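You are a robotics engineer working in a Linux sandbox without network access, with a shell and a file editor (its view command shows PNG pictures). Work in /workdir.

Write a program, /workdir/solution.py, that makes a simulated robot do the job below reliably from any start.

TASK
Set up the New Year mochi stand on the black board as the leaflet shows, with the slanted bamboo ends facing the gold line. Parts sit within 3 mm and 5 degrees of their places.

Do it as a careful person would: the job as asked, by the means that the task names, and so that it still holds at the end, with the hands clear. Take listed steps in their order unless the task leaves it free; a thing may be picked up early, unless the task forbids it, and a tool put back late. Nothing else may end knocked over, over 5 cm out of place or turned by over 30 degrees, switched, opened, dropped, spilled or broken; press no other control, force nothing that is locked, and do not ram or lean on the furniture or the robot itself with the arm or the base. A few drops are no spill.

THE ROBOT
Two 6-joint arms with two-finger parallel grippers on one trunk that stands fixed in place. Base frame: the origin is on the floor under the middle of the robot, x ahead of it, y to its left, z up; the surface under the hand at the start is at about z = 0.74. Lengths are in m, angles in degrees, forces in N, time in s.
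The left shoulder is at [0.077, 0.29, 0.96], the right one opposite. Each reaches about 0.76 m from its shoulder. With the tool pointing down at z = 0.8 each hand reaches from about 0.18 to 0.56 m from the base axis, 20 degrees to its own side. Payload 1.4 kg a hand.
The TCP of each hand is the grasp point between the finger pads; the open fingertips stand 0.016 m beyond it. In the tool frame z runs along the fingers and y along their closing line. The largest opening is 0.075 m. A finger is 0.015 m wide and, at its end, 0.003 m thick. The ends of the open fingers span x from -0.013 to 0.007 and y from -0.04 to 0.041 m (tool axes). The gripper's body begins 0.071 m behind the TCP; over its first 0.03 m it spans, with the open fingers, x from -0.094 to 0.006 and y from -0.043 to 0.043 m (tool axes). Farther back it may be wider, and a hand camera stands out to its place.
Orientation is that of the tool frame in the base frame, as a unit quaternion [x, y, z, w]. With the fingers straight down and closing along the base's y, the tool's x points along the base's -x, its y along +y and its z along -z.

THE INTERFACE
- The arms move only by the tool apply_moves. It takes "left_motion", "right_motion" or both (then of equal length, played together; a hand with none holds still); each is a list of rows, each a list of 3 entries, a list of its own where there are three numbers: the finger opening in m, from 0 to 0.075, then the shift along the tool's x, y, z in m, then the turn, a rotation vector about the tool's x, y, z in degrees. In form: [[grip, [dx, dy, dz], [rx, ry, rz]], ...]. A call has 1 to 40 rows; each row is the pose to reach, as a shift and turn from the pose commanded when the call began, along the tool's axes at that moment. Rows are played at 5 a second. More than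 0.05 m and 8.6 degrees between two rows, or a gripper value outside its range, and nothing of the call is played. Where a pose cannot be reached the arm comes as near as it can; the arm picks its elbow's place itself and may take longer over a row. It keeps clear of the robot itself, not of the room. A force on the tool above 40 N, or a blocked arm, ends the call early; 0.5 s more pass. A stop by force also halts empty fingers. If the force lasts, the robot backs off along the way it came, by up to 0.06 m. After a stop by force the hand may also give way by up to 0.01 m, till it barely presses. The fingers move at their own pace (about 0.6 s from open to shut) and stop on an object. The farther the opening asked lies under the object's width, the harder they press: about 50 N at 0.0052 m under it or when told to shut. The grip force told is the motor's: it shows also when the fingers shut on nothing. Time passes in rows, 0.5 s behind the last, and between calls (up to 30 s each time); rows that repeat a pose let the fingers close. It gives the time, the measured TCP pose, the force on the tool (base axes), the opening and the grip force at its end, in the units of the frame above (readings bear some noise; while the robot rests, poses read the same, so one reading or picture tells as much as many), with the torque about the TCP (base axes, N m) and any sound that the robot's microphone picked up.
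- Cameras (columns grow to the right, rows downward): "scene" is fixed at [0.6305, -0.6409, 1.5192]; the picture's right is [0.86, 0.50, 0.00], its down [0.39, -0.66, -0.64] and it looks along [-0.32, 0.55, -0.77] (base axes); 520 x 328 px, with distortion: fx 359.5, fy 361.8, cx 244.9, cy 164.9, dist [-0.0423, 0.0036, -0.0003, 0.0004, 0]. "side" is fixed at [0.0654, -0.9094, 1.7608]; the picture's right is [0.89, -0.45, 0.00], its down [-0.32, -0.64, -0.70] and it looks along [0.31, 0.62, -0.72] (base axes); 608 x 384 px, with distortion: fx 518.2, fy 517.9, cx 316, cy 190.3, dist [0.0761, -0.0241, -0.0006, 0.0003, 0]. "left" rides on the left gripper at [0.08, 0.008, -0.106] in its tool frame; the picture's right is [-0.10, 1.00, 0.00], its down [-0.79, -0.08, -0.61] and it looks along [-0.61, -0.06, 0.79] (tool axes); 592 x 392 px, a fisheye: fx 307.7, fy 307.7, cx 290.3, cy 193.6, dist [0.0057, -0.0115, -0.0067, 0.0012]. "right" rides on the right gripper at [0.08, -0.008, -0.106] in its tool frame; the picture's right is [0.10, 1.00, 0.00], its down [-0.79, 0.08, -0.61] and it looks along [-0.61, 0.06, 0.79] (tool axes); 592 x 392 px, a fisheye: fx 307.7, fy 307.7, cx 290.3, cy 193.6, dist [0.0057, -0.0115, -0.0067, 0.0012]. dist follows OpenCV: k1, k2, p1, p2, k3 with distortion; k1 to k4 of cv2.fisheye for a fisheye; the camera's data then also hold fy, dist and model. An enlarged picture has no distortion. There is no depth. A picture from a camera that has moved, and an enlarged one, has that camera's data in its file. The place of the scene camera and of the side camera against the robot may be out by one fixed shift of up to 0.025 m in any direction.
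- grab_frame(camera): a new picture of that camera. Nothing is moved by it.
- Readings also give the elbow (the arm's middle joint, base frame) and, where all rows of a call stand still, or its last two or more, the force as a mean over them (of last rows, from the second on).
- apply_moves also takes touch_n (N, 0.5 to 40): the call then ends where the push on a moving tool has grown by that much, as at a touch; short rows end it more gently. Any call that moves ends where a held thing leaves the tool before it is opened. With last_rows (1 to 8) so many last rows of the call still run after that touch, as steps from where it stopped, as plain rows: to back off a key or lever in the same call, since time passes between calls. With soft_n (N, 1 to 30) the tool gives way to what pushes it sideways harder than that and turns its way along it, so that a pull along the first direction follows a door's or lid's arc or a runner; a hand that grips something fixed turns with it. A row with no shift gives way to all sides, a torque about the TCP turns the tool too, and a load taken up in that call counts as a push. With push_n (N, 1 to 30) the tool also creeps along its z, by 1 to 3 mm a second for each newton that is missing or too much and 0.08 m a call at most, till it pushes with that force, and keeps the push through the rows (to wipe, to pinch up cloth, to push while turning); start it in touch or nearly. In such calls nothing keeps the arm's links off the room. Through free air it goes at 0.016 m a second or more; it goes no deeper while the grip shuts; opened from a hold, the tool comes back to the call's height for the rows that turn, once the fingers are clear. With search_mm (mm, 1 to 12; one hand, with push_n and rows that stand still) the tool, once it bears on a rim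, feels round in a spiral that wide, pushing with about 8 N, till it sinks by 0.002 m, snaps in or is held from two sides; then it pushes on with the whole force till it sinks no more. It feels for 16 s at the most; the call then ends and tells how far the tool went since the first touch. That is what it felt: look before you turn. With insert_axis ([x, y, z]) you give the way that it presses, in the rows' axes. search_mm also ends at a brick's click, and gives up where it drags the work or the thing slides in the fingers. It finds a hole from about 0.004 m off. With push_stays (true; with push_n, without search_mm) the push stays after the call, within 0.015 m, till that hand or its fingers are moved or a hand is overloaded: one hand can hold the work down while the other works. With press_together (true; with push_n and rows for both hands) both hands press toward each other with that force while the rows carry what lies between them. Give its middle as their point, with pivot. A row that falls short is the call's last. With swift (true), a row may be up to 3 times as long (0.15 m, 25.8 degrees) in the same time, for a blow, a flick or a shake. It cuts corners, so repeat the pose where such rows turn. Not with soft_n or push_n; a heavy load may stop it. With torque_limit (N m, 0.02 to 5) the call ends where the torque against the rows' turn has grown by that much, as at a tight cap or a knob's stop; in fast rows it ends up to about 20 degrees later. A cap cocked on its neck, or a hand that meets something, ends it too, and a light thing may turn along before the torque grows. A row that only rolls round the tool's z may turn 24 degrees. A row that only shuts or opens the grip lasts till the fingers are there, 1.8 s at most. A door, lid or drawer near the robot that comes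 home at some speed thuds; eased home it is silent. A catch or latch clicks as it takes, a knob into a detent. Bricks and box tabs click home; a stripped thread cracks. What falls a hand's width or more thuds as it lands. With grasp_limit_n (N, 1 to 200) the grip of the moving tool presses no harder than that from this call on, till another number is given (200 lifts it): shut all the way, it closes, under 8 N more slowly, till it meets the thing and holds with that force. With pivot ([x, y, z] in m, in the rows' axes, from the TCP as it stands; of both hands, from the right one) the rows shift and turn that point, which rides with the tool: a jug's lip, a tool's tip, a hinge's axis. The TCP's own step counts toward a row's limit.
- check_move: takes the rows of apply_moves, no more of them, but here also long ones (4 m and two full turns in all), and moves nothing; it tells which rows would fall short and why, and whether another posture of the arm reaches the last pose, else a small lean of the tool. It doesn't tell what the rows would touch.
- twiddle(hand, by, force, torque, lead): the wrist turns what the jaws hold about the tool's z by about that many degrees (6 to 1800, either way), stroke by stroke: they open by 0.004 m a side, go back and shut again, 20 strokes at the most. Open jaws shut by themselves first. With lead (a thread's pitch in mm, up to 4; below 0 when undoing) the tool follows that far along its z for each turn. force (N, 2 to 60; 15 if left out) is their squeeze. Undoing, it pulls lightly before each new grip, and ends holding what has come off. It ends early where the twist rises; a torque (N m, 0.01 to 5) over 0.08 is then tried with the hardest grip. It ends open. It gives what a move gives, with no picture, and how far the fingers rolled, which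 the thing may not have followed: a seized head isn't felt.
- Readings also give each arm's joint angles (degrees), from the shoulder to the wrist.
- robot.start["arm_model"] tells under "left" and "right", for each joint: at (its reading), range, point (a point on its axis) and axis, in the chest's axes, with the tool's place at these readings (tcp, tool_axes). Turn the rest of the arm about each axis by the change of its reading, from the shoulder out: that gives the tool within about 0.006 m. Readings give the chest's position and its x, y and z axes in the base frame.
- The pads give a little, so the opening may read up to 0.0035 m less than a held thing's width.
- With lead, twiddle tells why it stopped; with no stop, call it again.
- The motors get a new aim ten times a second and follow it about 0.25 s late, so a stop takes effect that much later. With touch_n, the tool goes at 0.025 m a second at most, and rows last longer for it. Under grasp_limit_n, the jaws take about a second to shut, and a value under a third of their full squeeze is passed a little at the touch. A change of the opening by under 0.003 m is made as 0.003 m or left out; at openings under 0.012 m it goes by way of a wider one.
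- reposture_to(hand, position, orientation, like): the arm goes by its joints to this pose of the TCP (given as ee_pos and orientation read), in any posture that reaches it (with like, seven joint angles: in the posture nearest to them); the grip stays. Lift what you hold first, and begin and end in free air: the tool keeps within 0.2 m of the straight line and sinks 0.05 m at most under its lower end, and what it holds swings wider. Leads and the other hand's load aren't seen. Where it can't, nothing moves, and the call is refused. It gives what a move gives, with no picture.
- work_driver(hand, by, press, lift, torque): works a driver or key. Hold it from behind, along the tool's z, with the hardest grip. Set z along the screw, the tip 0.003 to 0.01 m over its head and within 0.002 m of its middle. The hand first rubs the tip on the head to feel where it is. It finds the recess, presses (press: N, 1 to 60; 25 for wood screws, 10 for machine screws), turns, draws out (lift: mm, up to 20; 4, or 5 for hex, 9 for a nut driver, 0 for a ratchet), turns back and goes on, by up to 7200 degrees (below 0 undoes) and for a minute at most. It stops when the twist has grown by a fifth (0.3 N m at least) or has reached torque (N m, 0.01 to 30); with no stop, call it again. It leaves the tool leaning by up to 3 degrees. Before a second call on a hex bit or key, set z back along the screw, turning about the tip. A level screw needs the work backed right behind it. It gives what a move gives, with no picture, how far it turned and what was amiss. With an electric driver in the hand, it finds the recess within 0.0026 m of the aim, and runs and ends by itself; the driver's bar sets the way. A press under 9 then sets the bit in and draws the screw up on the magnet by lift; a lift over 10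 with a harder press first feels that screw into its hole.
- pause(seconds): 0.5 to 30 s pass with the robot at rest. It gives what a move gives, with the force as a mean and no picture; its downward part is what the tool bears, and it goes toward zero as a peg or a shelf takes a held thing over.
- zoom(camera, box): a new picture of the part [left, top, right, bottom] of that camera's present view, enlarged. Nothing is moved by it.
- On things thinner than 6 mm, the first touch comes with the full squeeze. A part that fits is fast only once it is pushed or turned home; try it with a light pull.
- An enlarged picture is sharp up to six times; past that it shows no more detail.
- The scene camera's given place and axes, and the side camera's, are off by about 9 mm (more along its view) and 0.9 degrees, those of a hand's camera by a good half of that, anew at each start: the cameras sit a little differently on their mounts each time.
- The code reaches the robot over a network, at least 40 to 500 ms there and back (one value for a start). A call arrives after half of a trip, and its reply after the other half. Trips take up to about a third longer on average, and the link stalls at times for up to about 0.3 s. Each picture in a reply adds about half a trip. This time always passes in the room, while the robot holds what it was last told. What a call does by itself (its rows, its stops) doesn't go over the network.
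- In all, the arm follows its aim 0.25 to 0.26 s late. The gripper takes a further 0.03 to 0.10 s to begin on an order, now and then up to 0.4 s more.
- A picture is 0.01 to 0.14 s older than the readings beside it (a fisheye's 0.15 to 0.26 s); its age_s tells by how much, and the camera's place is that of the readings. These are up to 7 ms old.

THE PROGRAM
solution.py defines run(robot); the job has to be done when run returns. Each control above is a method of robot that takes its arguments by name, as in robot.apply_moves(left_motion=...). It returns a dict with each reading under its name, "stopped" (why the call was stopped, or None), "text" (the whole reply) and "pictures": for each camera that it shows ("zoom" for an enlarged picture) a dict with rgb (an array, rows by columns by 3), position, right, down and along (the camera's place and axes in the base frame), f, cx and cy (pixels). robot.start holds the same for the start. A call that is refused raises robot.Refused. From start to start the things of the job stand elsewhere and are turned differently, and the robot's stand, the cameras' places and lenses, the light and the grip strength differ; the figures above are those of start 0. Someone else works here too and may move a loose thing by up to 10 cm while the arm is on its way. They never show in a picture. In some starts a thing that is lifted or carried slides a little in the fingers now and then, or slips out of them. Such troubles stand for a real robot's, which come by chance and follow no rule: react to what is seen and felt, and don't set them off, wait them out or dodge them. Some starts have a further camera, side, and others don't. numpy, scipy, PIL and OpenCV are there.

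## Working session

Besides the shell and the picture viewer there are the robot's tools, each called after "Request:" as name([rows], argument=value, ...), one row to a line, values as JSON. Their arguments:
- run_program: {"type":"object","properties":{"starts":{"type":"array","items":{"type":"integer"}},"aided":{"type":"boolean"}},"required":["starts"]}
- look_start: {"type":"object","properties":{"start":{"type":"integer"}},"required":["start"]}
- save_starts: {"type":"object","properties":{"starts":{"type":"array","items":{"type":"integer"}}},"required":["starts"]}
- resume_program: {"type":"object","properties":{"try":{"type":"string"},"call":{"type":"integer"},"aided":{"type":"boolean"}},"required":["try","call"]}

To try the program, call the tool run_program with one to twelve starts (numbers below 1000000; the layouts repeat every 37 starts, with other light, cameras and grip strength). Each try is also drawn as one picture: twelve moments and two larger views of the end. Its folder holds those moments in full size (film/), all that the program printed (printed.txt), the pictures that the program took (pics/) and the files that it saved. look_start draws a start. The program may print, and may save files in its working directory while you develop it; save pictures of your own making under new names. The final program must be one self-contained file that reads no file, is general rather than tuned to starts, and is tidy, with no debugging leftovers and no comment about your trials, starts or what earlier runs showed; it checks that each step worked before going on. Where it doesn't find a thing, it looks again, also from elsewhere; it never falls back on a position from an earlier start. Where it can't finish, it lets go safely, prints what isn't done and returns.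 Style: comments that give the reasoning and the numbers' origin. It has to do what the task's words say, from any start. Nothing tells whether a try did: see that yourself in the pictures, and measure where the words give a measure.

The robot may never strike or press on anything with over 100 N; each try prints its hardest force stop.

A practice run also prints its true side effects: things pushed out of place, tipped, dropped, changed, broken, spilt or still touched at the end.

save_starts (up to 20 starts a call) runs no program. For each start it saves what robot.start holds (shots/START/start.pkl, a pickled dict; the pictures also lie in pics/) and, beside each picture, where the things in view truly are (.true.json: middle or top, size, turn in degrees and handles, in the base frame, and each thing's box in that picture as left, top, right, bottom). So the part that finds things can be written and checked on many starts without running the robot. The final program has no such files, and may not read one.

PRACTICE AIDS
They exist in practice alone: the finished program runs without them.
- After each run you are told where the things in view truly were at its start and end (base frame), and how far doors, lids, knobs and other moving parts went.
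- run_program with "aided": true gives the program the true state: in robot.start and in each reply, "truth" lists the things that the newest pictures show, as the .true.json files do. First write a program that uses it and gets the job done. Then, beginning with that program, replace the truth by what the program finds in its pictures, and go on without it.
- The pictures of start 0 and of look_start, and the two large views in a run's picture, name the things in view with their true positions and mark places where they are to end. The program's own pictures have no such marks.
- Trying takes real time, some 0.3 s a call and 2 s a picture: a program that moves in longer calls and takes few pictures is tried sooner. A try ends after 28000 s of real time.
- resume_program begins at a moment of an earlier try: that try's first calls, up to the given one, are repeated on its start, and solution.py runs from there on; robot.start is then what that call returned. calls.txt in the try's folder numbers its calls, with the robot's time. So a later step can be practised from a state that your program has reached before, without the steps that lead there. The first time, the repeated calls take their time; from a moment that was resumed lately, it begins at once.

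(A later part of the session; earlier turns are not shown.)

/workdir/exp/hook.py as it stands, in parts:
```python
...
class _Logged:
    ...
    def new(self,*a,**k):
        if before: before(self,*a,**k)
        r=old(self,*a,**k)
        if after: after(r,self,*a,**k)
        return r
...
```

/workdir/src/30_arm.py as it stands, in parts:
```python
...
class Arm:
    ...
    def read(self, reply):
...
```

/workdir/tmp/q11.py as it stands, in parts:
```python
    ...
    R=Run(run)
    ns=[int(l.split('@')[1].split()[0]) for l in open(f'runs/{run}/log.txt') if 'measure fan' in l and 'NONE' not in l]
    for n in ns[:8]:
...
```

```bash
cd /workdir && ls runs/031_start49/pics | tr '\n' ' ' | cut -c1-1500; echo; sed -n 85,100p runs/031_start49/calls.txt | cut -c1-160; ls runs/031_start49/film; cat exp/x6.py
```

```text
000_left.json 000_left.png 000_right.json 000_right.png 000_scene.json 000_scene.png 000_side.json 000_side.png 006_left.json 006_left.png 009_left.json 009_left.png 012_left.json 012_left.png 014_left.json 014_left.png 018_right.json 018_right.png 021_right.json 021_right.png 023_right.json 023_right.png 026_right.json 026_right.png 029_right.json 029_right.png 030_zoom.json 030_zoom.png 032_right.json 032_right.png 034_zoom.json 034_zoom.png 042_right.json 042_right.png 043_zoom.json 043_zoom.png 045_right.json 045_right.png 046_zoom.json 046_zoom.png 051_right.json 051_right.png 052_zoom.json 052_zoom.png 055_right.json 055_right.png 056_zoom.json 056_zoom.png 058_right.json 058_right.png 060_zoom.json 060_zoom.png 069_right.json 069_right.png 070_zoom.json 070_zoom.png 075_right.json 075_right.png 076_zoom.json 076_zoom.png 079_right.json 079_right.png 080_zoom.json 080_zoom.png 082_right.json 082_right.png 083_zoom.json 083_zoom.png 091_right.json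 091_right.png 092_zoom.json 092_zoom.png 094_right.json 094_right.png 095_zoom.json 095_zoom.png 101_right.json 101_right.png 102_zoom.json 102_zoom.png 105_right.json 105_right.png 106_zoom.json 106_zoom.png 108_right.json 108_right.png 109_zoom.json 109_zoom.png 120_left.json 120_left.png 121_zoom.json 121_zoom.png 124_left.json 124_left.png 125_zoom.json 125_zoom.png 132_left.json 132_left.png 133_right.json 133_right.png 134_zoom.json 134_zoom.png 136_left.json 136_left.png 137_right.json 137_right.png 138_zoom.json 138_zoo

85 166.3 s grab_frame
86 166.7 s zoom
87 171.1 s apply_moves
88 171.3 s grab_frame
89 171.7 s zoom
90 173.4 s apply_moves
91 176.1 s apply_moves
92 177.0 s apply_moves
93 178.4 s apply_moves
94 180.7 s apply_moves
95 182.9 s apply_moves
96 187.7 s apply_moves
97 195.1 s apply_moves
98 195.3 s grab_frame
99 195.7 s zoom
100 200.5 s apply_moves
00_0s.png
01_26s.png
02_67s.png
03_97s.png
04_129s.png
05_166s.png
06_211s.png
07_266s.png
08_329s.png
09_415s.png
10_517s.png
11_629s.png

def _work(job):
    sc=job.scene; job.survey(); R=_L['r']
    S=_STRAT(job)
    gap,share=[(4,.85),(4,.85),(14,.85),(14,.87),(4,.87),(4,.83)][S]
    for part,N in (sc.parts[3],60),(sc.parts[2],60):
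        sc.due=lambda:part
        ok=False
        for _ in range(3):
            try:
                if part.lost: job.find_again(part)
                move=sc.plan(part,False); arm=move.arm; job.park(arm.other)
                ok=job.close_in(part,move,_>0)
                if ok: break
            except job.troubles as t:
                with contextlib.suppress(*job.troubles): job.recover(t)
        if not ok: _log('skip'); continue
        arm.settle(shifted(part.pose@move.grip,2.5*MM*UP),FINGERTIPS,tolerances(2,2,1,4),3)
        def call(g,rows,**k):
            t=R.t; arm.grip=g; arm.play([arm.aim]*rows,**k); out.append('%.1f/%.1f(%.1f)'%(arm.width/MM,arm.squeeze,R.t-t))
        w=w0=move.width; est=[w]*3
        for i in range(N):
            V='FGH'[i%3]; out=[]
            call(w+14*MM,1)
            if V!='G': call(w+5*MM,1,grasp_limit_n=3)
            out=[]
            call(0,1,grasp_limit_n=2.3 if V=='H' else 3); call(0,2,grasp_limit_n=1); call(0,2)
            _log('CYC',V,part.name[0],'%.1f'%(w/MM),' '.join(out))
            if arm.width<.4*w0: break
            est.append(arm.width+min(arm.squeeze,4)*1.5*MM+max(arm.squeeze-4,0)*MM+3.3*MM); w=min(w0,np.median(est[-5:]))
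        arm.set_grip(opening_for(w)); job.back_off(arm,part)
    return ['experiment %d'%S]
Job.work=_work
def _STRAT(job):
    x=job.scene.parts[0].pose[0,3]-job.scene.board.pose[0,3], job.scene.parts[0].pose[1,3]-job.scene.board.pose[1,3]
    table={0:(.035,.333),1:(-.123,-.025),3:(-.053,.422),7:(-.004,.39),10:(-.067,.234),11:(-.131,.404)}
    return int(np.argmin([np.hypot(x[0]-a,x[1]-b) for a,b in table.values()]))
```

```bash
cd /workdir && python3 -c "
from PIL import Image
import glob
d='runs/031_start49/pics/'
fs=['101_right','102_zoom','105_right','106_zoom','108_right','109_zoom']
ims=[Image.open(d+f+'.png').convert('RGB').resize((500,340)) for f in fs]
W=Image.new('RGB',(1500,680))
for i,m in enumerate(ims): W.paste(m,((i//2)*500,(i%2)*340))
W.save('tmp/v.png')"
```

```text
(no output)
```

View /workdir/tmp/v.png

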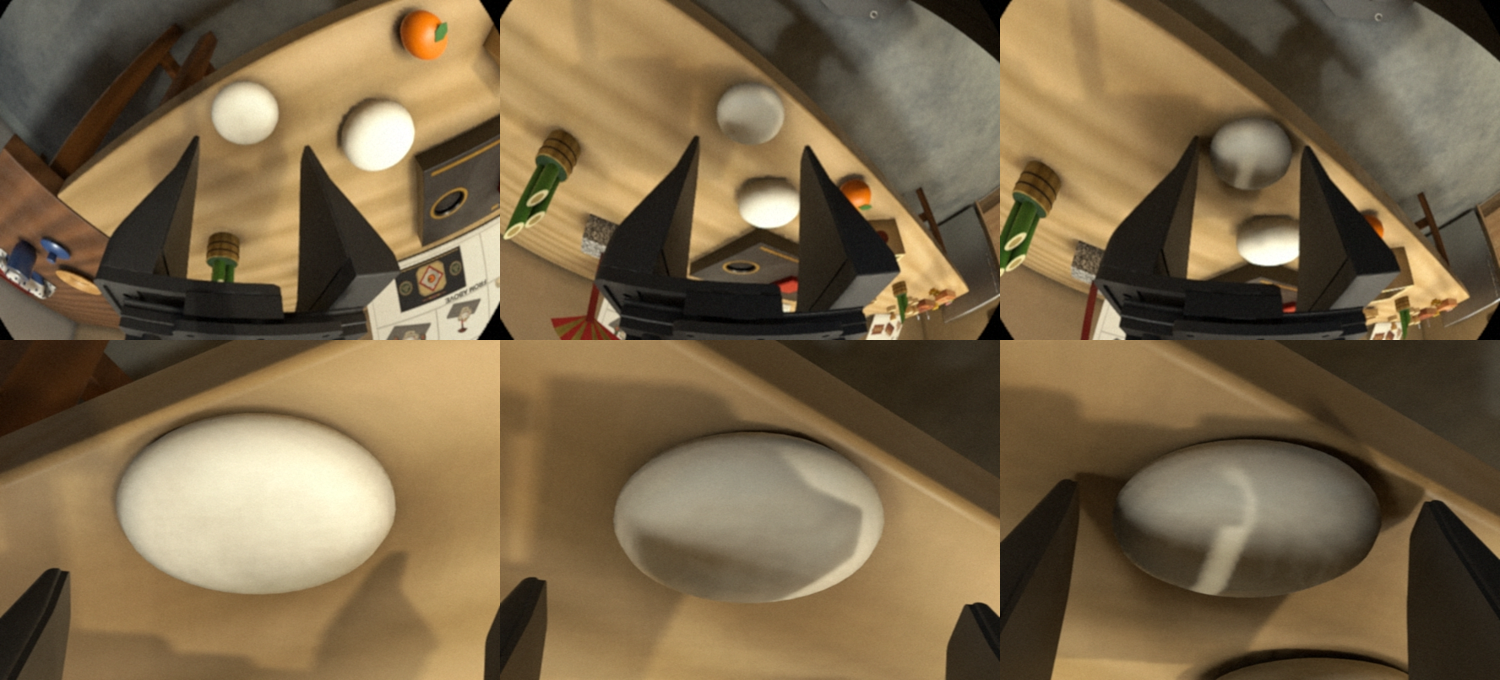

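```bash
cd /workdir && cat > tmp/g6.py <<'E'
import re,sys,glob
for d in sys.argv[1:]:
    try: txt=open(d+'/calls_text.txt').read().split('--- ')[1:]; log=open(d+'/log.txt').read()
    except Exception: continue
    res=[]
    ms=list(re.finditer(r'PLAN (\w+)( mochi)? @(\d+) t\d+ (left|right)',log))
    for i,m in enumerate(ms):
        if not m.group(2): continue
        n0=int(m.group(3)); n1=int(ms[i+1].group(3)) if i+1<len(ms) else n0+60; side=m.group(4); out=[]; on=False
        for c in txt[n0:n1]:
            h=c.split('\n')[0]
            g=re.search(side+r'_motion=(\d+) rows, last \[([\d.]+)',h)
            if not g: continue
            w=float(re.search(side+r'_gripper_width: ([\d.]+)',c).group(1))*1e3; f=float(re.search(side+r'_grasp_force: ([\d.]+)',c).group(1))
            if float(g.group(2))<(0.05 if m.group(1)=='large' else 0.038): on=True
            elif on: break
            if on: out.append((w,f,'left the tool' in c))
        if out:
            o=[out[0]]+[b for a,b in zip(out,out[1:]) if abs(a[0]-b[0])>.5 or b[2]]
            res.append(m.group(1)[0].upper()+' '+','.join('%.1f/%.1f%s'%(w,f,'!'*s) for w,f,s in o))
    if res: print(d[5:].replace('_start',':'),' '.join(res))
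E
python3 tmp/g6.py runs/01[4-9]_* runs/02[0-4]_* runs/031_* | cut -c1-260
```

```text
016:0 L 51.7/2.5,47.5/3.9 L 51.4/2.5 L 51.2/2.2 L 51.6/2.2 S 38.9/2.2,34.8/5.7 S 37.5/2.6
016:16 L 50.0/1.9 S 37.4/9.7,34.9/5.6
017:1 L 49.9/2.9 S 39.5/2.2,35.6/4.8
017:16 L 51.5/1.0,47.2/4.4 L 49.0/2.6 S 37.4/2.6
017:18 L 49.2/3.4 S 37.2/3.6
020:1 L 51.7/10.4,49.9/3.1 S 37.7/3.4
020:16 L 49.0/2.5 S 37.4/2.0
020:18 L 49.4/1.7 L 48.0/4.2 S 35.6/5.0 S 37.6/1.1,34.8/4.6
021:0 L 51.4/1.7,47.4/4.4 S 36.4/3.1
021:18 L 47.2/9.3,35.6/0.1!,14.6/0.6,0.0/0.1 L 52.2/2.0,47.4/5.0 L 47.4/5.2 L 51.6/2.1,44.8/7.8,42.4/6.7 L 42.4/6.0 L 42.4/6.9 L 42.4/6.6 L 42.4/5.9
021:2 L 50.7/2.4,23.2/0.0!,0.0/3.5 L 50.1/1.8,48.6/2.3 L 49.0/2.4 S 40.5/15.7,37.5/2.9
021:3 L 50.0/7.6,49.0/2.8,45.4/4.4 L 45.4/4.5 L 45.4/4.2 L 45.4/4.5 L 45.4/4.2 L 45.4/4.5
021:4 L 58.0/2.9,50.0/2.2,46.8/3.4 L 49.6/2.7 L 50.2/2.0 S 37.0/3.3 S 36.2/4.0
021:5 L 52.5/13.2,49.5/3.3 S 38.0/2.3
022:18 L 49.8/4.5 S 38.2/2.2
022:2 L 50.7/2.2 S 42.1/1.9,30.0/0.1!,11.9/0.1,0.0/0.0 S 37.4/2.3
022:3 L 49.7/5.8,49.0/2.8 S 38.2/1.7
022:4 L 50.0/4.8 L 51.2/2.1 S 37.8/2.6
022:5 L 51.2/1.9 S 38.0/1.7
022:6 L 51.3/1.5,47.6/3.9 L 49.1/9.6,48.0/3.5 L 49.8/3.1 S 39.1/1.6
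022:7 L 51.7/2.2 L 50.2/2.3 S 39.0/3.6 S 39.3/1.9
022:8 L 49.6/11.9,47.7/3.5 S 40.5/2.4,23.4/0.2!,6.7/0.0,0.0/2.6 S 36.7/2.8
022:9 L 51.5/1.1,47.4/4.8 S 37.4/3.3
023:0 L 51.7/2.0,48.3/3.5 S 37.9/2.5
023:16 L 49.7/5.9,49.0/2.7 S 37.4/2.8
023:18 L 49.8/14.2,47.2/4.0 S 37.2/2.6
023:2 L 50.7/1.4,34.4/0.0!,16.2/0.0,0.0/24.4 L 51.2/2.1 S 49.6/2.4,39.8/7.6,38.6/2.4
023:3 L 49.0/9.6,47.2/3.5 L 47.2/3.2 L 50.0/2.5 S 35.3/3.7
023:5 L 49.8/5.3 S 35.6/3.8
023:8 L 50.9/7.7,50.2/2.2 S 41.4/2.0,37.4/5.0
023:9 L 50.9/1.6 L 51.8/1.8,47.0/5.2 S 36.2/4.5
024:1 L 51.5/10.1,49.9/2.8 S 41.1/1.8,36.7/3.8 S 36.9/2.9
024:10 L 50.5/1.7 S 39.2/2.7,21.7/0.1!,2.8/0.0,0.0/41.8 S 36.6/2.4 S 39.1/1.4
024:11 L 50.4/1.1,40.6/12.4,38.4/7.1
024:12 L 49.9/12.4,46.0/4.2 S 37.4/3.0
024:4 L 49.8/4.3 S 38.0/2.0 S 37.8/2.7
024:5 L 50.5/8.5,49.5/3.5 S 38.0/1.9
024:7 L 50.4/2.2,41.6/8.6,39.0/6.3 S 38.5/2.2 S 36.4/2.4 S 36.9/1.9,33.3/6.3 S 33.3/5.5 S 33.3/5.6
031:38 L 49.9/2.9 L 46.1/0.0! L 49.4/2.0,43.8/0.0! S 35.8/3.5 S 36.5/2.0
031:42 L 51.5/2.2 L 50.1/2.3 S 37.2/2.3 S 36.7/2.8
031:44 L 50.3/1.9 L 51.5/1.6 S 37.8/3.1 S 38.6/2.0
031:47 L 50.0/3.3 L 50.5/2.3 S 36.2/3.4 S 40.0/2.3 S 39.8/1.4
031:48 L 50.9/2.6 L 50.2/2.0 S 38.4/2.5 S 38.4/2.3
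031:49 L 51.5/2.2 L 51.5/2.5 S 36.6/3.7 S 34.3/0.1!
```

```bash
cd /workdir && for d in runs/025_* runs/031_*; do echo $d; grep -B1 "MISPLACED fan" $d/log.txt | grep -v "^--" | paste - - | sed 's/  measure fan//; s/est-truth.*MISPLACED fan/ =>/; s/MISPLACED fan/=>/' | cut -c1-110; done; grep -n "def misplacement" -A22 src/70_planning.py; grep -n "def tipped_in_slot" -A40 src/70_planning.py
```

```text
runs/025_start37
 @126 t256 q0.90 n632 [1.4 0.0 -0.0 | -0.0 -1.7 0.4]  => 0.68
 @168 t318 q0.88 n566 [0.6 0.3 -0.0 | -0.1 -0.6 -1.2]  => 0.27
 @209 t379 q0.87 n571 [0.5 0.5 -0.0 | -0.0 -1.1 0.4]  => 0.40
 @250 t440 q0.88 n567 [0.4 0.5 -0.1 | -0.0 -1.0 0.0]  => 0.36
 @291 t501 q0.89 n570 [0.2 0.6 0.1 | -0.0 -0.9 -0.3]  => 0.39
runs/025_start38
 @210 t392 q0.76 n546 [-1.1 0.5 0.2 | 3.2 -0.2 -0.1]  => 1.31
 @252 t464 q0.75 n524 [-2.5 -0.8 0.1 | 0.1 -0.1 2.2]  => 0.43
 @315 t571 q0.85 n563 [-0.5 1.6 -0.5 | 0.0 -0.9 0.3]  => 0.53
 @405 t720 q0.77 n548 [-1.2 1.1 -0.3 | 0.1 -1.2 -0.3]  => 0.80
 @447 t793 q0.82 n526 [-0.7 0.5 -0.1 | 0.1 -1.8 0.2]  => 1.01
runs/025_start40
 @134 t244 q0.74 n595 [-0.5 1.7 0.3 | 0.1 0.3 -3.3]  => 0.66
 @177 t310 q0.73 n594 [-0.6 1.4 0.5 | 0.1 -0.7 -2.7]  => 0.70
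 @222 t379 q0.76 n595 [-0.7 1.2 0.3 | 0.1 0.3 -1.2]  => 0.39
 @264 t442 q0.74 n592 [-0.6 1.6 0.3 | 0.1 -0.8 -0.6]  => 0.77
 @306 t507 q0.80 n606 [-0.6 1.4 0.3 | 0.1 2.2 -1.4]  => 0.92
runs/025_start44
 @157 t314 q0.84 n596 [-0.6 1.5 0.4 | 0.1 2.2 -1.2]  => 0.89
 @217 t418 q0.83 n588 [-1.0 2.1 0.5 | 3.3 -0.3 -0.0]  => 0.95
 @258 t491 q0.67 n599 [-1.8 2.6 -0.1 | 0.8 -0.8 1.2]  => 1.10
 @298 t560 q0.81 n595 [-1.1 1.8 0.4 | 0.1 0.3 -0.4]  => 0.58
 @339 t633 q0.77 n599 [-1.3 1.7 0.4 | 0.1 0.3 -0.1]  => 0.57
runs/025_start47
 @179 t330 q0.91 n295 [1.3 -0.0 0.1 | -0.1 -3.3 0.1]  => 1.12
 @223 t405 q0.72 n596 [-1.3 1.1 0.6 | 0.1 0.2 -0.5]  => 0.47
 @268 t477 q0.68 n603 [-2.0 2.2 -0.0 | 0.6 -0.4 1.8]  => 0.94
 @314 t550 q0.78 n598 [-0.9 1.2 0.6 | 0.1 2.3 -1.2]  => 0.85
 @359 t621 q0.73 n597 [-0.9 1.2 0.6 | 0.1 -0.6 -0.4]  => 0.70
runs/025_start48
 @185 t369 q0.80 n558 [0.6 0.3 -0.6 | 0.0 -1.3 -1.3]  => 0.37
 @287 t538 q0.86 n550 [-0.9 0.9 0.3 | 0.1 2.5 -0.7]  => 0.90
runs/031_start38
 @169 t318 q0.79 n503 [-1.0 0.3 0.1 | -2.8 0.0 1.4] 	  => 1.34
 @218 t402 q0.85 n492 [-0.4 0.2 -0.2 | 0.1 -1.6 -0.1] 	  => 0.94
 @279 t498 q0.74 n556 [-0.8 -0.0 -0.2 | -0.0 0.2 2.1] 	  => 0.43
 @325 t577 q0.83 n572 [-1.3 0.0 -0.1 | -0.1 2.4 1.1] 	  => 0.69
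 @370 t652 q0.83 n577 [-1.3 0.4 -0.1 | -0.2 2.4 1.1] 	  => 0.71
 @412 t720 q0.80 n479 [-0.8 0.2 -0.1 | -0.0 -1.2 -0.4] 	  => 0.80
runs/031_start42
runs/031_start44
 @142 t286 q0.81 n597 [-0.6 1.1 0.6 | -0.1 2.7 -0.5] 	  => 1.12
 @188 t367 q0.76 n592 [-0.9 1.3 0.4 | 0.0 -0.4 -1.1] 	  => 0.66
 @232 t444 q0.75 n592 [-0.9 1.7 0.6 | 0.1 -0.3 -0.6] 	  => 0.67
 @279 t529 q0.74 n595 [-0.8 1.7 0.5 | 0.0 -0.9 -0.2] 	  => 0.88
 @326 t612 q0.75 n595 [-0.6 1.3 0.4 | 0.1 -1.0 0.2] 	  => 0.75
 @373 t697 q0.79 n597 [-1.0 1.5 0.5 | 0.1 0.3 -1.6] 	  => 0.51
runs/031_start47
 @156 t288 q0.93 n295 [1.2 -0.2 -0.0 | -0.1 -3.0 0.3] 	  => 0.97
 @202 t366 q0.86 n615 [-1.0 1.1 0.7 | 0.1 2.8 -0.6] 	  => 1.09
 @246 t436 q0.73 n592 [-1.0 1.9 0.5 | 0.0 -1.6 -0.5] 	  => 1.22
 @289 t506 q0.91 n584 [-0.8 1.2 0.7 | 0.1 2.4 -0.9] 	  => 0.94
 @331 t573 q0.74 n602 [-1.0 0.9 0.7 | -2.5 -0.0 0.2] 	  => 1.53
 @377 t645 q0.87 n593 [-0.7 1.2 0.5 | 0.1 2.3 -1.2] 	  => 0.89
runs/031_start48
 @142 t296 q0.73 n558 [-0.1 0.1 -0.2 | -2.8 -0.4 1.6] 	  => 1.37
 @185 t375 q0.87 n301 [-0.2 -0.0 -0.3 | 0.1 -2.2 0.8] 	  => 1.11
 @227 t449 q0.81 n301 [-0.1 0.5 -0.6 | 0.0 -0.2 2.2] 	  => 0.45
 @270 t527 q0.79 n560 [0.1 0.4 -0.6 | 0.1 0.4 1.3] 	  => 0.28
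 @437 t788 q0.79 n560 [0.1 0.4 -0.5 | 0.1 -0.8 0.8] 	  => 0.38
runs/031_start49
 @133 t253 q0.83 n301 [0.1 0.1 0.0 | -2.9 -1.3 0.6] 	  => 1.49
 @177 t328 q0.76 n548 [-0.6 0.0 -0.1 | -0.0 -2.0 -0.1] 	  => 1.17
 @223 t400 q0.84 n585 [-1.0 0.4 -0.1 | -0.1 2.1 1.6] 	  => 0.69
 @268 t475 q0.83 n587 [-1.0 0.7 0.1 | -0.1 2.5 1.1] 	  => 0.88
 @313 t547 q0.78 n608 [-0.9 0.1 -0.0 | 0.1 -1.6 -0.2] 	  => 1.02
 @359 t620 q0.73 n576 [-1.7 0.2 -0.1 | -0.1 -0.5 0.3] 	  => 0.81
186:    def misplacement(self, part, seen):
187-        """How far a part seen there is from the nearest of its places, as a share of the 3 mm and 5 degrees allowed.
188-        In the stack, it has to suit both the board and the part below."""
189-        middle = pose(p=part.middle)
190-        misses = np.array([offset(part.alike(seen, T) @ middle, T @ middle) for T in self.free_places(part)])
191-        misses[:, 2] /= 2  # heights are measured less well, and only tell whether it has gone home
192-        misses[:, :3] = max(misses[:, :3], misses[:, :3] - self.drift_below(part), key=np.linalg.norm)
193-        return np.maximum(np.linalg.norm(misses[:, :3], axis=1) / (3 * MM), np.linalg.norm(misses[:, 3:], axis=1) / (5 * DEG)).min()
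194-
195-    def free_spots(self, part, rest=np.eye(4)):
196-        """Poses on the table, in front of the board or beside it, where a part can be set down in this way.
197-        They leave a hand room round the part that is due."""
198-        board = self.board.pose[:3, 3] * (1, 1, 0)
199-        spots = board + np.mgrid[-0.17:0.06:0.02, -0.36:0.37:0.02, TABLE_Z:1].reshape(3, -1).T
200-        radius = np.linalg.norm(apply(rest, part.points)[:, :2], axis=1).max()
201-        room = distances(spots[:, None] + 0.015 * UP, radius, self.bodies([part]))[:, 1:].min(1) > 0.018
202-        room &= spots[:, 0] - radius > board[0] - 0.21
203-        if self.due() is not part and self.due().pose is not None:
204-            room &= np.linalg.norm(spots - self.due().pose[:3, 3], axis=1) > 0.15
205-        return pose(turn(2, np.arange(0, 360, 15) * DEG), spots[room, None]).reshape(-1, 4, 4) @ rest
206-
207-    def hand_with(self, part):
208-        return next((arm for arm in self.arms if arm.load is part), None)
220:    def tipped_in_slot(self):
221-        """Whether the fan is off its place chiefly because it leans forward or back."""
222-        miss = apply(inv(self.board.pose @ self.fan.places[0]) @ self.fan.pose, self.fan.middle)
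223-        return self.in_slot() and abs(miss[0]) > abs(miss[1])
224-
225-    def topmost(self, part):
226-        """The highest part that rests on this one, or the part itself."""
227-        pile = [other for other in self.parts if other.pose is not None and not other.lost
228-                and np.linalg.norm((other.pose - part.pose)[:2, 3]) < 0.035]
229-        return max(pile, key=lambda other: apply(other.pose, other.middle)[2])
230-
231-    def holds(self, part):
232-        """The grips that a part's next move can begin with: their costs for each arm, their poses, their widths."""
233-        hand = self.hand_with(part)
234-        if hand:
235-            costs = np.array([[0 if arm is hand else np.inf] for arm in self.arms])
236-            return costs, inv(hand.hold)[None], np.array([hand.span])
237-        return self.efforts(part, [part.pose], part.grips, part.widths)[0] + part.doubts, part.grips, part.widths
238-
239-    def plan(self, part, direct=True):
240-        """The next move of a part: to its place if one grip serves at both ends, else to a change of grip."""
241-        places = shifted(self.free_places(part), self.drift_below(part) / 2)
242-        here, grips, widths = self.holds(part)
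243-        there = self.efforts(part, places, grips, widths)
244-        k, a, g = np.unravel_index(np.argmin(here + there), there.shape)
245-        moves = [Move(here[a, g] + there[k, a, g], self.arms[a], grips[g], widths[g], places[k], part.sink)] * direct
246-        firsts = self.easiest(here, grips, widths)
247-        if cheapest(moves).cost > 4:
248-            if self.hand_with(part):
249-                there = self.efforts(part, places, part.grips, part.widths)
250-            seconds = self.easiest(there.min(0) + part.doubts, part.grips, part.widths)
251-            if part is self.fan:
252-                moves += self.hand_overs(part, firsts, seconds)
253-            else:
254-                moves += self.relays(part, firsts, self.free_spots(part), seconds)
255-        if np.isinf(cheapest(moves).cost) and lean_of(part.pose) > 20 * DEG:
256-            moves = self.rightings(part, firsts)
257-        if np.isinf(cheapest(moves).cost):
258-            raise NoGrip(f"no grip takes the {part.name} toward its place")
259-        return cheapest(moves)
260-
```

```bash
cd /workdir && cat src/70_planning.py
```

```text
# ---------------------------------------------------------------- clearance, ways and plans

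HOVER = 22 * MM      # a part's foot above the mouth of its place; slow descents this long land best
TRAVEL_ROOM = 0.022  # beside a moving arm, which trails its aim and cuts corners
TRAVEL_SPEED = 25 * DEG
LINK_RADIUS = 0.04
# The controller keeps this far from the axes of the other upper arm, forearm and wrist, as check_move shows.
LINK_GUARDS = 0.14, 0.11, 0.095
TRUNK = [cuboid((-200, 145), (-400, 400), (0, 930)), cuboid((-100, 115), (-100, 100), (930, 1700))]
# Other people's things stand farther along the bench, none within 0.58 m of the board's middle.
NEIGHBOURS = [cuboid((-300, 400), y, (-22, 80)) for y in ((570, 1200), (-1200, -570))]
NEIGHBOURS += [cuboid((80, 400), (540, 1200), (-22, 250))]

# A part's way to a goal with one grip. Sink: how deep it goes in there. Taker: the other hand's move, at a hand-over.
Move = collections.namedtuple("Move", "cost arm grip width goal sink taker", defaults=[None, 0, None])


def cheapest(moves):
    return min([Move(np.inf, None, None, None), *moves], key=lambda move: move.cost)


def hand_bodies(tool, opening):
    """The hand as posed groups of solids, the camera last."""
    fingers = [(tool @ pose(p=(0, side * opening / 2, 0)), finger) for finger, side in zip(FINGERS, (1, -1))]
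    return fingers + [(tool, PALM), (tool, CAMERA)]


def link_points(arm, joints):
    """The elbow, the middle of the forearm, and the two joints of the wrist."""
    points = arm.kin.links(joints)[1]
    return np.stack([points[..., 2, :], points[..., 2:4, :].mean(-2), points[..., 3, :], points[..., 4, :]], -2)


def arm_bodies(arm, joints, opening, radii=LINK_GUARDS):
    ball = lathe([(450, -1000), (1050, -420), (1050, 420), (450, 1000)], sides=8).points
    points = arm.kin.links(joints)[1]
    links = [Solid(np.vstack([radius * ball + points[i], radius * ball + points[i + 1]])) for i, radius in enumerate(radii, 1)]
    return [(np.eye(4), links)] + hand_bodies(arm.tool(joints), opening)


def arm_distances(arm, joints, opening, bodies, load=None):
    """Distances as above for the arm at a stack of joint angles; the load is points in the tool frame."""
    hand, needs = HAND_POINTS + HAND_SIDES * np.reshape(opening, (-1, 1, 1)) / 2, HAND_ROOM
    if load is not None:
        hand, needs = np.vstack([hand[0], load]), np.r_[needs, np.zeros(len(load))]
    points = np.concatenate([apply(arm.tool(joints), hand), link_points(arm, joints)], -2)
    return distances(points, np.r_[needs, np.full(4, LINK_RADIUS)], bodies)


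def stand_off(part, T, tool):
    """Where the hand starts toward a grip: halfway between above it and behind it, 25 mm over the part's top."""
    way = unit(UP - tool[..., :3, 2] - tool[..., :3, 1] * tool[..., 2:3, 1])  # in the plane between the fingers
    rise = apply(T, part.box)[..., 2].max(-1) - tool[..., 2, 3] + 0.016 * np.abs(tool[..., 2, 2]) + 0.025
    return shifted(tool, way * (rise / np.maximum(way[..., 2], 0.3))[..., None])


class Scene:
    """What is known of the bench, and what the arms can do on it."""

    def __init__(self, arms):
        self.arms, self.parts = arms, parts_in_order()
        arms[1].other, arms[0].other = arms
        self.board = Thing("board", board_shape(), Patch(IS_RED, 8, (600, 3500)))
        self.leaflet, self.holder = Thing("leaflet", leaflet_shape()), Thing("fan holder", holder_shape())
        self.fan = next(part for part in self.parts if part.name == "fan")

    def due(self):
        return next((part for part in self.parts if not part.done), None)

    def carry_loads(self):
        for arm in self.arms:
            if arm.load:
                arm.load.pose = arm.tool() @ arm.hold

    def things(self, without=()):
        self.carry_loads()
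        return [thing for thing in (self.board, self.leaflet, self.holder, *self.parts)
                if thing.pose is not None and thing not in without]

    def bodies(self, without=()):
        found = [(thing.pose, thing.shape.solids) for thing in self.things(without)] + [(np.eye(4), TRUNK)]
        if self.board.pose is not None:
            found.append((standing(*self.board.pose[:3, 3]), NEIGHBOURS))
        return found

    def bodies_for(self, arm):
        """All that this arm must keep off, the other arm included, and the points of its own load."""
        other = arm.other
        load = arm.load and apply(arm.hold, arm.load.points)
        return self.bodies([arm.load]) + arm_bodies(other, other.joints(), other.grip), load

    # Ways

    def way(self, arm, goal):
        """The shortest clear way to these joint angles, by way of poses above and behind its ends: its corners
        and its speed. Where no roomy way exists, one with half the room is taken at half the speed."""
        start = arm.joints()
        bodies, load = self.bodies_for(arm)
        ends = np.array([start, goal])
        end_room = arm_distances(arm, ends, arm.grip, bodies, load)
        known = {}

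        def clear(a, b, care):
            if (a.tobytes(), b.tobytes()) not in known:
                path = np.linspace(a, b, int(np.abs(b - a).max() / (2 * DEG)) + 2)
                gone = np.linalg.norm(arm.tool(path)[:, None, :3, 3] - arm.tool(ends)[:, :3, 3], axis=-1)
                known[a.tobytes(), b.tobytes()] = gone[..., None], arm_distances(arm, path, arm.grip, bodies, load)
            gone, room = known[a.tobytes(), b.tobytes()]
            # Near its ends a way may be as tight as they are.
            return np.all(room >= np.minimum((end_room - 2 * MM + 0.2 * care ** 2 * gone).min(1), care * TRAVEL_ROOM))

        def corners(joints):
            T = arm.tool(joints)
            back = unit((arm.kin.base - T[:3, 3]) * (1, 1, 0))
            shifts = np.array([up * UP + b * back for up in (0.03, 0.06, 0.1, 0.15, 0.21) for b in (0, 0.04, 0.09, 0.16)])
            found = arm.joints_for(shifted(T, shifts))
            found[:, 3] = np.minimum(found[:, 3], 80 * DEG)  # high up, the hand has to lean forward
            return [joints, *found[arm.room(found) > 3 * DEG]]

        def length(way):
            return np.linalg.norm(np.diff(way, axis=0) * (1, 1, 1, 0.5, 0.5, 0.3), axis=1).sum()

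        ways = sorted(((start, a, b, goal) for a in corners(start) for b in corners(goal)), key=length)
        for care, way in itertools.product((1, 0.5), ways):
            if clear(*way[:2], care) and clear(*way[2:], care) and clear(*way[1:3], care):
                return np.array(way), care * TRAVEL_SPEED
        return None

    def viewpoints(self, arm, points, distance, without=()):
        """Poses of the tool from which the camera sees these points from that far, clear of its fingers.
        Each has a cost that grows with what is hidden, and as the arm nears a joint's end or a thing."""
        headings, tilts = np.mgrid[-100:101:12.5, -30:51:10].reshape(2, -1) * DEG
        R, seat = turn(2, headings) @ turn(1, -tilts) @ FINGERS_DOWN, arm.seat()
        tools = pose(R, points.mean(0) - R @ apply(seat, distance * unit(np.array([0, -0.25, 1]))))
        joints, (bodies, _) = arm.joints_for(tools), self.bodies_for(arm)
        able = arm.room(joints) > 6 * DEG
        gaps = arm_distances(arm, joints[able], OPEN, bodies).min(-1) if able.any() else []
        other, found = arm.other, []
        screens = self.bodies(without) + arm_bodies(other, other.joints(), other.width, [LINK_RADIUS] * 3)
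        for T, q, gap in zip(tools[able], joints[able], gaps):
            if gap > 0.015:
                eye = (T @ seat)[:3, 3]
                hidden = np.any([solid.hides(apply(inv(B), eye), apply(inv(B), points), 0) for B, solids in screens for solid in solids], 0)
                found.append((3 * hidden.mean() + np.exp(-arm.room(q) / (15 * DEG)) + 40 * (FAR - gap), T))
        return found

    # Plans

    def effort(self, arm, part, T, grips, widths, bodies):
        """How awkward it is to take or leave a part at T with these grips: infinite if impossible, else a sum
        that grows as joints near their ends, as the hand leans, and as it nears something. Without bodies,
        only the joints are judged. T may be a stack."""
        tools = T @ grips
        # The grip is judged a little raised, as the fingertips may brush what the part stands on.
        stations = np.stack([shifted(tools, 3 * MM * UP), stand_off(part, T, tools), shifted(tools, (part.sink + HOVER) * UP)])
        joints = arm.joints_for(stations)
        room = arm.room(joints).min(0)
        cost = 2 * np.exp(-np.maximum(room, 0) / (6 * DEG)) + 0.2 * ((lean_of(-tools) - 15 * DEG) / (45 * DEG)) ** 2
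        # An arm that is nearly straight is soft up and down and can hardly correct its reach.
        cost = np.where(room > 2.5 * DEG, cost + 2 * np.exp(-np.maximum(joints[0, ..., 2] - 20 * DEG, 0) / (12 * DEG)), np.inf)
        able = np.isfinite(cost)
        if bodies and able.any():
            openings = opening_for(np.broadcast_to(widths, able.shape)[able])
            ways = np.stack([joints[0][able], (joints[0][able] + joints[1][able]) / 2, joints[1][able]])
            gaps = arm_distances(arm, ways, openings, bodies).min(0)
            cost[able] += np.where(gaps.min(-1) > 0, np.exp(-np.maximum(gaps, 0) / (5 * MM)).sum(-1), np.inf)
        return cost

    def efforts(self, part, poses, grips, widths):
        """The efforts by pose, arm and grip."""
        bodies = self.bodies([part])
        return np.array([[self.effort(arm, part, T, grips, widths, bodies) for arm in self.arms] for T in poses])

    def free_places(self, part):
        places = self.board.pose @ part.places
        taken = [other.pose[:3, 3] for other in self.parts if other.name == part.name and other is not part and other.pose is not None]
        return np.array([T for T in places if all(np.linalg.norm(T[:3, 3] - p) > 0.03 for p in taken)])

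    def drift_below(self, part):
        """How far the part that carries this one in the stack stands off its own place."""
        n = self.parts.index(part)
        return (self.parts[n - 1].pose - self.board.pose)[:3, 3] * (1, 1, 0) if 0 < n < 5 and self.parts[n - 1].done else np.zeros(3)

    def misplacement(self, part, seen):
        """How far a part seen there is from the nearest of its places, as a share of the 3 mm and 5 degrees allowed.
        In the stack, it has to suit both the board and the part below."""
        middle = pose(p=part.middle)
        misses = np.array([offset(part.alike(seen, T) @ middle, T @ middle) for T in self.free_places(part)])
        misses[:, 2] /= 2  # heights are measured less well, and only tell whether it has gone home
        misses[:, :3] = max(misses[:, :3], misses[:, :3] - self.drift_below(part), key=np.linalg.norm)
        return np.maximum(np.linalg.norm(misses[:, :3], axis=1) / (3 * MM), np.linalg.norm(misses[:, 3:], axis=1) / (5 * DEG)).min()

    def free_spots(self, part, rest=np.eye(4)):
        """Poses on the table, in front of the board or beside it, where a part can be set down in this way.
        They leave a hand room round the part that is due."""
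        board = self.board.pose[:3, 3] * (1, 1, 0)
        spots = board + np.mgrid[-0.17:0.06:0.02, -0.36:0.37:0.02, TABLE_Z:1].reshape(3, -1).T
        radius = np.linalg.norm(apply(rest, part.points)[:, :2], axis=1).max()
        room = distances(spots[:, None] + 0.015 * UP, radius, self.bodies([part]))[:, 1:].min(1) > 0.018
        room &= spots[:, 0] - radius > board[0] - 0.21
        if self.due() is not part and self.due().pose is not None:
            room &= np.linalg.norm(spots - self.due().pose[:3, 3], axis=1) > 0.15
        return pose(turn(2, np.arange(0, 360, 15) * DEG), spots[room, None]).reshape(-1, 4, 4) @ rest

    def hand_with(self, part):
        return next((arm for arm in self.arms if arm.load is part), None)

    def on_board(self, part):
        return self.board.shape.solids[0].distance(apply(inv(self.board.pose), part.pose[:3, 3]) * (1, 1, 0)) < 1e-6

    def in_holder(self):
        return (self.holder.pose is not None and not self.hand_with(self.fan)
                and near(self.fan.pose, self.holder.pose @ IN_HOLDER, 8, 10))

    def in_slot(self):
        return near(self.fan.pose, self.board.pose @ self.fan.places[0], 3, 5)

    def tipped_in_slot(self):
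        """Whether the fan is off its place chiefly because it leans forward or back."""
        miss = apply(inv(self.board.pose @ self.fan.places[0]) @ self.fan.pose, self.fan.middle)
        return self.in_slot() and abs(miss[0]) > abs(miss[1])

    def topmost(self, part):
        """The highest part that rests on this one, or the part itself."""
        pile = [other for other in self.parts if other.pose is not None and not other.lost
                and np.linalg.norm((other.pose - part.pose)[:2, 3]) < 0.035]
        return max(pile, key=lambda other: apply(other.pose, other.middle)[2])

    def holds(self, part):
        """The grips that a part's next move can begin with: their costs for each arm, their poses, their widths."""
        hand = self.hand_with(part)
        if hand:
            costs = np.array([[0 if arm is hand else np.inf] for arm in self.arms])
            return costs, inv(hand.hold)[None], np.array([hand.span])
        return self.efforts(part, [part.pose], part.grips, part.widths)[0] + part.doubts, part.grips, part.widths

    def plan(self, part, direct=True):
        """The next move of a part: to its place if one grip serves at both ends, else to a change of grip."""
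        places = shifted(self.free_places(part), self.drift_below(part) / 2)
        here, grips, widths = self.holds(part)
        there = self.efforts(part, places, grips, widths)
        k, a, g = np.unravel_index(np.argmin(here + there), there.shape)
        moves = [Move(here[a, g] + there[k, a, g], self.arms[a], grips[g], widths[g], places[k], part.sink)] * direct
        firsts = self.easiest(here, grips, widths)
        if cheapest(moves).cost > 4:
            if self.hand_with(part):
                there = self.efforts(part, places, part.grips, part.widths)
            seconds = self.easiest(there.min(0) + part.doubts, part.grips, part.widths)
            if part is self.fan:
                moves += self.hand_overs(part, firsts, seconds)
            else:
                moves += self.relays(part, firsts, self.free_spots(part), seconds)
        if np.isinf(cheapest(moves).cost) and lean_of(part.pose) > 20 * DEG:
            moves = self.rightings(part, firsts)
        if np.isinf(cheapest(moves).cost):
            raise NoGrip(f"no grip takes the {part.name} toward its place")
        return cheapest(moves)

    def rightings(self, part, firsts):
        """Moves that stand a fallen part up on the table, or turn it as it lies so that a hand then can."""
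        moves = self.relays(part, firsts, self.free_spots(part)) if part is not self.fan else []
        if np.isfinite(cheapest(moves).cost):
            return moves
        tilts = np.arctan2(-part.grips[:, 2, 0], -part.grips[:, 2, 2]) / DEG
        leans = np.where((tilts > 0) & (tilts < (115 if part is self.fan else 55)), lean_of(-part.pose @ part.grips), np.inf)
        seconds = self.easiest(np.array([leans, leans]), part.grips, part.widths)
        return self.relays(part, firsts, self.free_spots(part, part.resting(part.pose[:3, :3])), seconds)

    def hindrance(self, part):
        """A part on the table without which this one could be taken."""
        loose = [other for other in self.parts if not (other.done or other.pose is None or other in (part, self.fan))]
        for other in sorted(loose, key=lambda other: np.linalg.norm((other.pose - part.pose)[:3, 3]))[:3]:
            T, other.pose = other.pose, None
            try:
                self.plan(part)
                return other
            except NoGrip:
                continue
            finally:
                other.pose = T
        raise NoGrip(f"no grip takes the {part.name} toward its place")

    def way_out(self, part):
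        """The move that leaves a held part safely: the fan in its holder, any other on the table."""
        to_holder = part is self.fan and self.holder.pose is not None
        spots = (self.holder.pose @ IN_HOLDER)[None] if to_holder else self.free_spots(part)
        move = cheapest(self.relays(part, self.easiest(*self.holds(part)), spots))
        if np.isinf(move.cost):
            raise NoGrip(f"there is no place to set the {part.name} down")
        return move._replace(sink=HOLDER_DEPTH * to_holder)

    def steadying(self):
        """The best way to have the fingers on both faces of the fan's leaf as it stands in its slot."""
        costs, grips, widths = self.holds(self.fan)
        move = cheapest(self.easiest(np.where(widths < 5 * MM, costs, np.inf), grips, widths))
        if np.isinf(move.cost):
            raise NoGrip("no hand gets to the fan's leaf")
        return move._replace(goal=self.board.pose @ self.fan.places[0])

    def easiest(self, costs, grips, widths):
        return [Move(costs[a, g], self.arms[a], grips[g], widths[g])
                for a in (0, 1) for g in np.argsort(costs[a])[:12] if np.isfinite(costs[a, g])]

    def costs_at(self, part, moves, spots, bodies=None):
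        return np.array([move.cost + self.effort(move.arm, part, spots, move.grip, move.width, bodies) for move in moves])

    def relays(self, part, firsts, spots, seconds=None):
        """The best move with one of the first grips to one of the spots, where one of the second can take over."""
        def costs(spots, bodies):
            onward = 0 if seconds is None else self.costs_at(part, seconds, spots, bodies).min(0)
            return self.costs_at(part, firsts, spots, bodies) + onward

        if not firsts or seconds == [] or not len(spots):
            return []
        # Clearance is slow to work out, so that is done for a sample of the spots that the joints allow.
        rough = costs(spots, None).min(0)
        order = np.argsort(rough)[:np.isfinite(rough).sum() + 1]
        spots = spots[order[np.unique((np.linspace(0, 0.7, 60) ** 2 * len(order)).astype(int))]]
        total = costs(spots, self.bodies([part]))
        i, k = np.unravel_index(np.argmin(total), total.shape)
        return [firsts[i]._replace(cost=total[i, k] + 1, goal=spots[k])]

    def hand_overs(self, part, firsts, seconds):
        """The fan can't stand by itself, so it goes from hand to hand in the air, low over the table.
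        One that is picked up lying is passed leaning, as no hand gets low enough to hold it upright."""
        leans = (0, 25, 50) if not firsts or lean_of(-firsts[0].grip) > 65 * DEG else (0,)
        spots = np.array([standing(x, y, z, yaw * DEG) for x in np.arange(0.36, 0.49, 0.04) for y in np.arange(-0.24, 0.25, 0.06)
                          for z in (0.78, 0.82, 0.86) for yaw in range(-60, 61, 15)])
        spots = np.vstack([spots @ pose(p=FAN_HUB * MM) @ pose(turn(1, lean * DEG)) @ pose(p=-FAN_HUB * MM) for lean in leans])
        bodies = self.bodies([part])
        spots = spots[distances(apply(spots, part.points), 0, bodies).min(1) > 0.035]
        pairs = [(giver, taker, min(self.passing(part, giver, taker), self.passing(part, taker, giver)))
                 for giver in firsts for taker in seconds if giver.arm is not taker.arm]
        pairs = [(giver._replace(cost=giver.cost + 1 + 4 * np.exp(-gap / (5 * MM))), taker) for giver, taker, gap in pairs if gap > 2 * MM]
        moves = []
        for giver, taker in sorted(pairs, key=lambda pair: pair[0].cost + pair[1].cost)[:12]:
            rough = self.costs_at(part, [giver, taker], spots).sum(0)
            best = spots[np.argsort(rough + 4 * spots[:, 2, 3])[:40]]
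            total = self.costs_at(part, [giver, taker], best, bodies).sum(0) + 4 * (best[:, 2, 3] - 0.78)
            for k in np.argsort(total)[:np.isfinite(total).sum()]:
                joints = [move.arm.joints_for(best[k] @ move.grip) for move in (giver, taker)]
                links = distances(link_points(taker.arm, joints[1]), LINK_RADIUS, arm_bodies(giver.arm, joints[0], giver.width))
                if links[1:].min() > 0.015:
                    moves.append(giver._replace(cost=total[k], goal=best[k], taker=taker))
                    break
        return moves

    @staticmethod
    def passing(part, moving, still):
        """The clearance between an open hand on its way to or from a part and the hand that holds it."""
        away = (stand_off(part, np.eye(4), moving.grip) - moving.grip)[:3, 3]
        tools = np.array([shifted(moving.grip, share * away) for share in (0, 0.15, 0.4)])
        hand = apply(tools, HAND_POINTS + HAND_SIDES * opening_for(moving.width) / 2)
        return distances(hand, HAND_ROOM / 2, hand_bodies(still.grip, still.width))[:, 1:].min()
```

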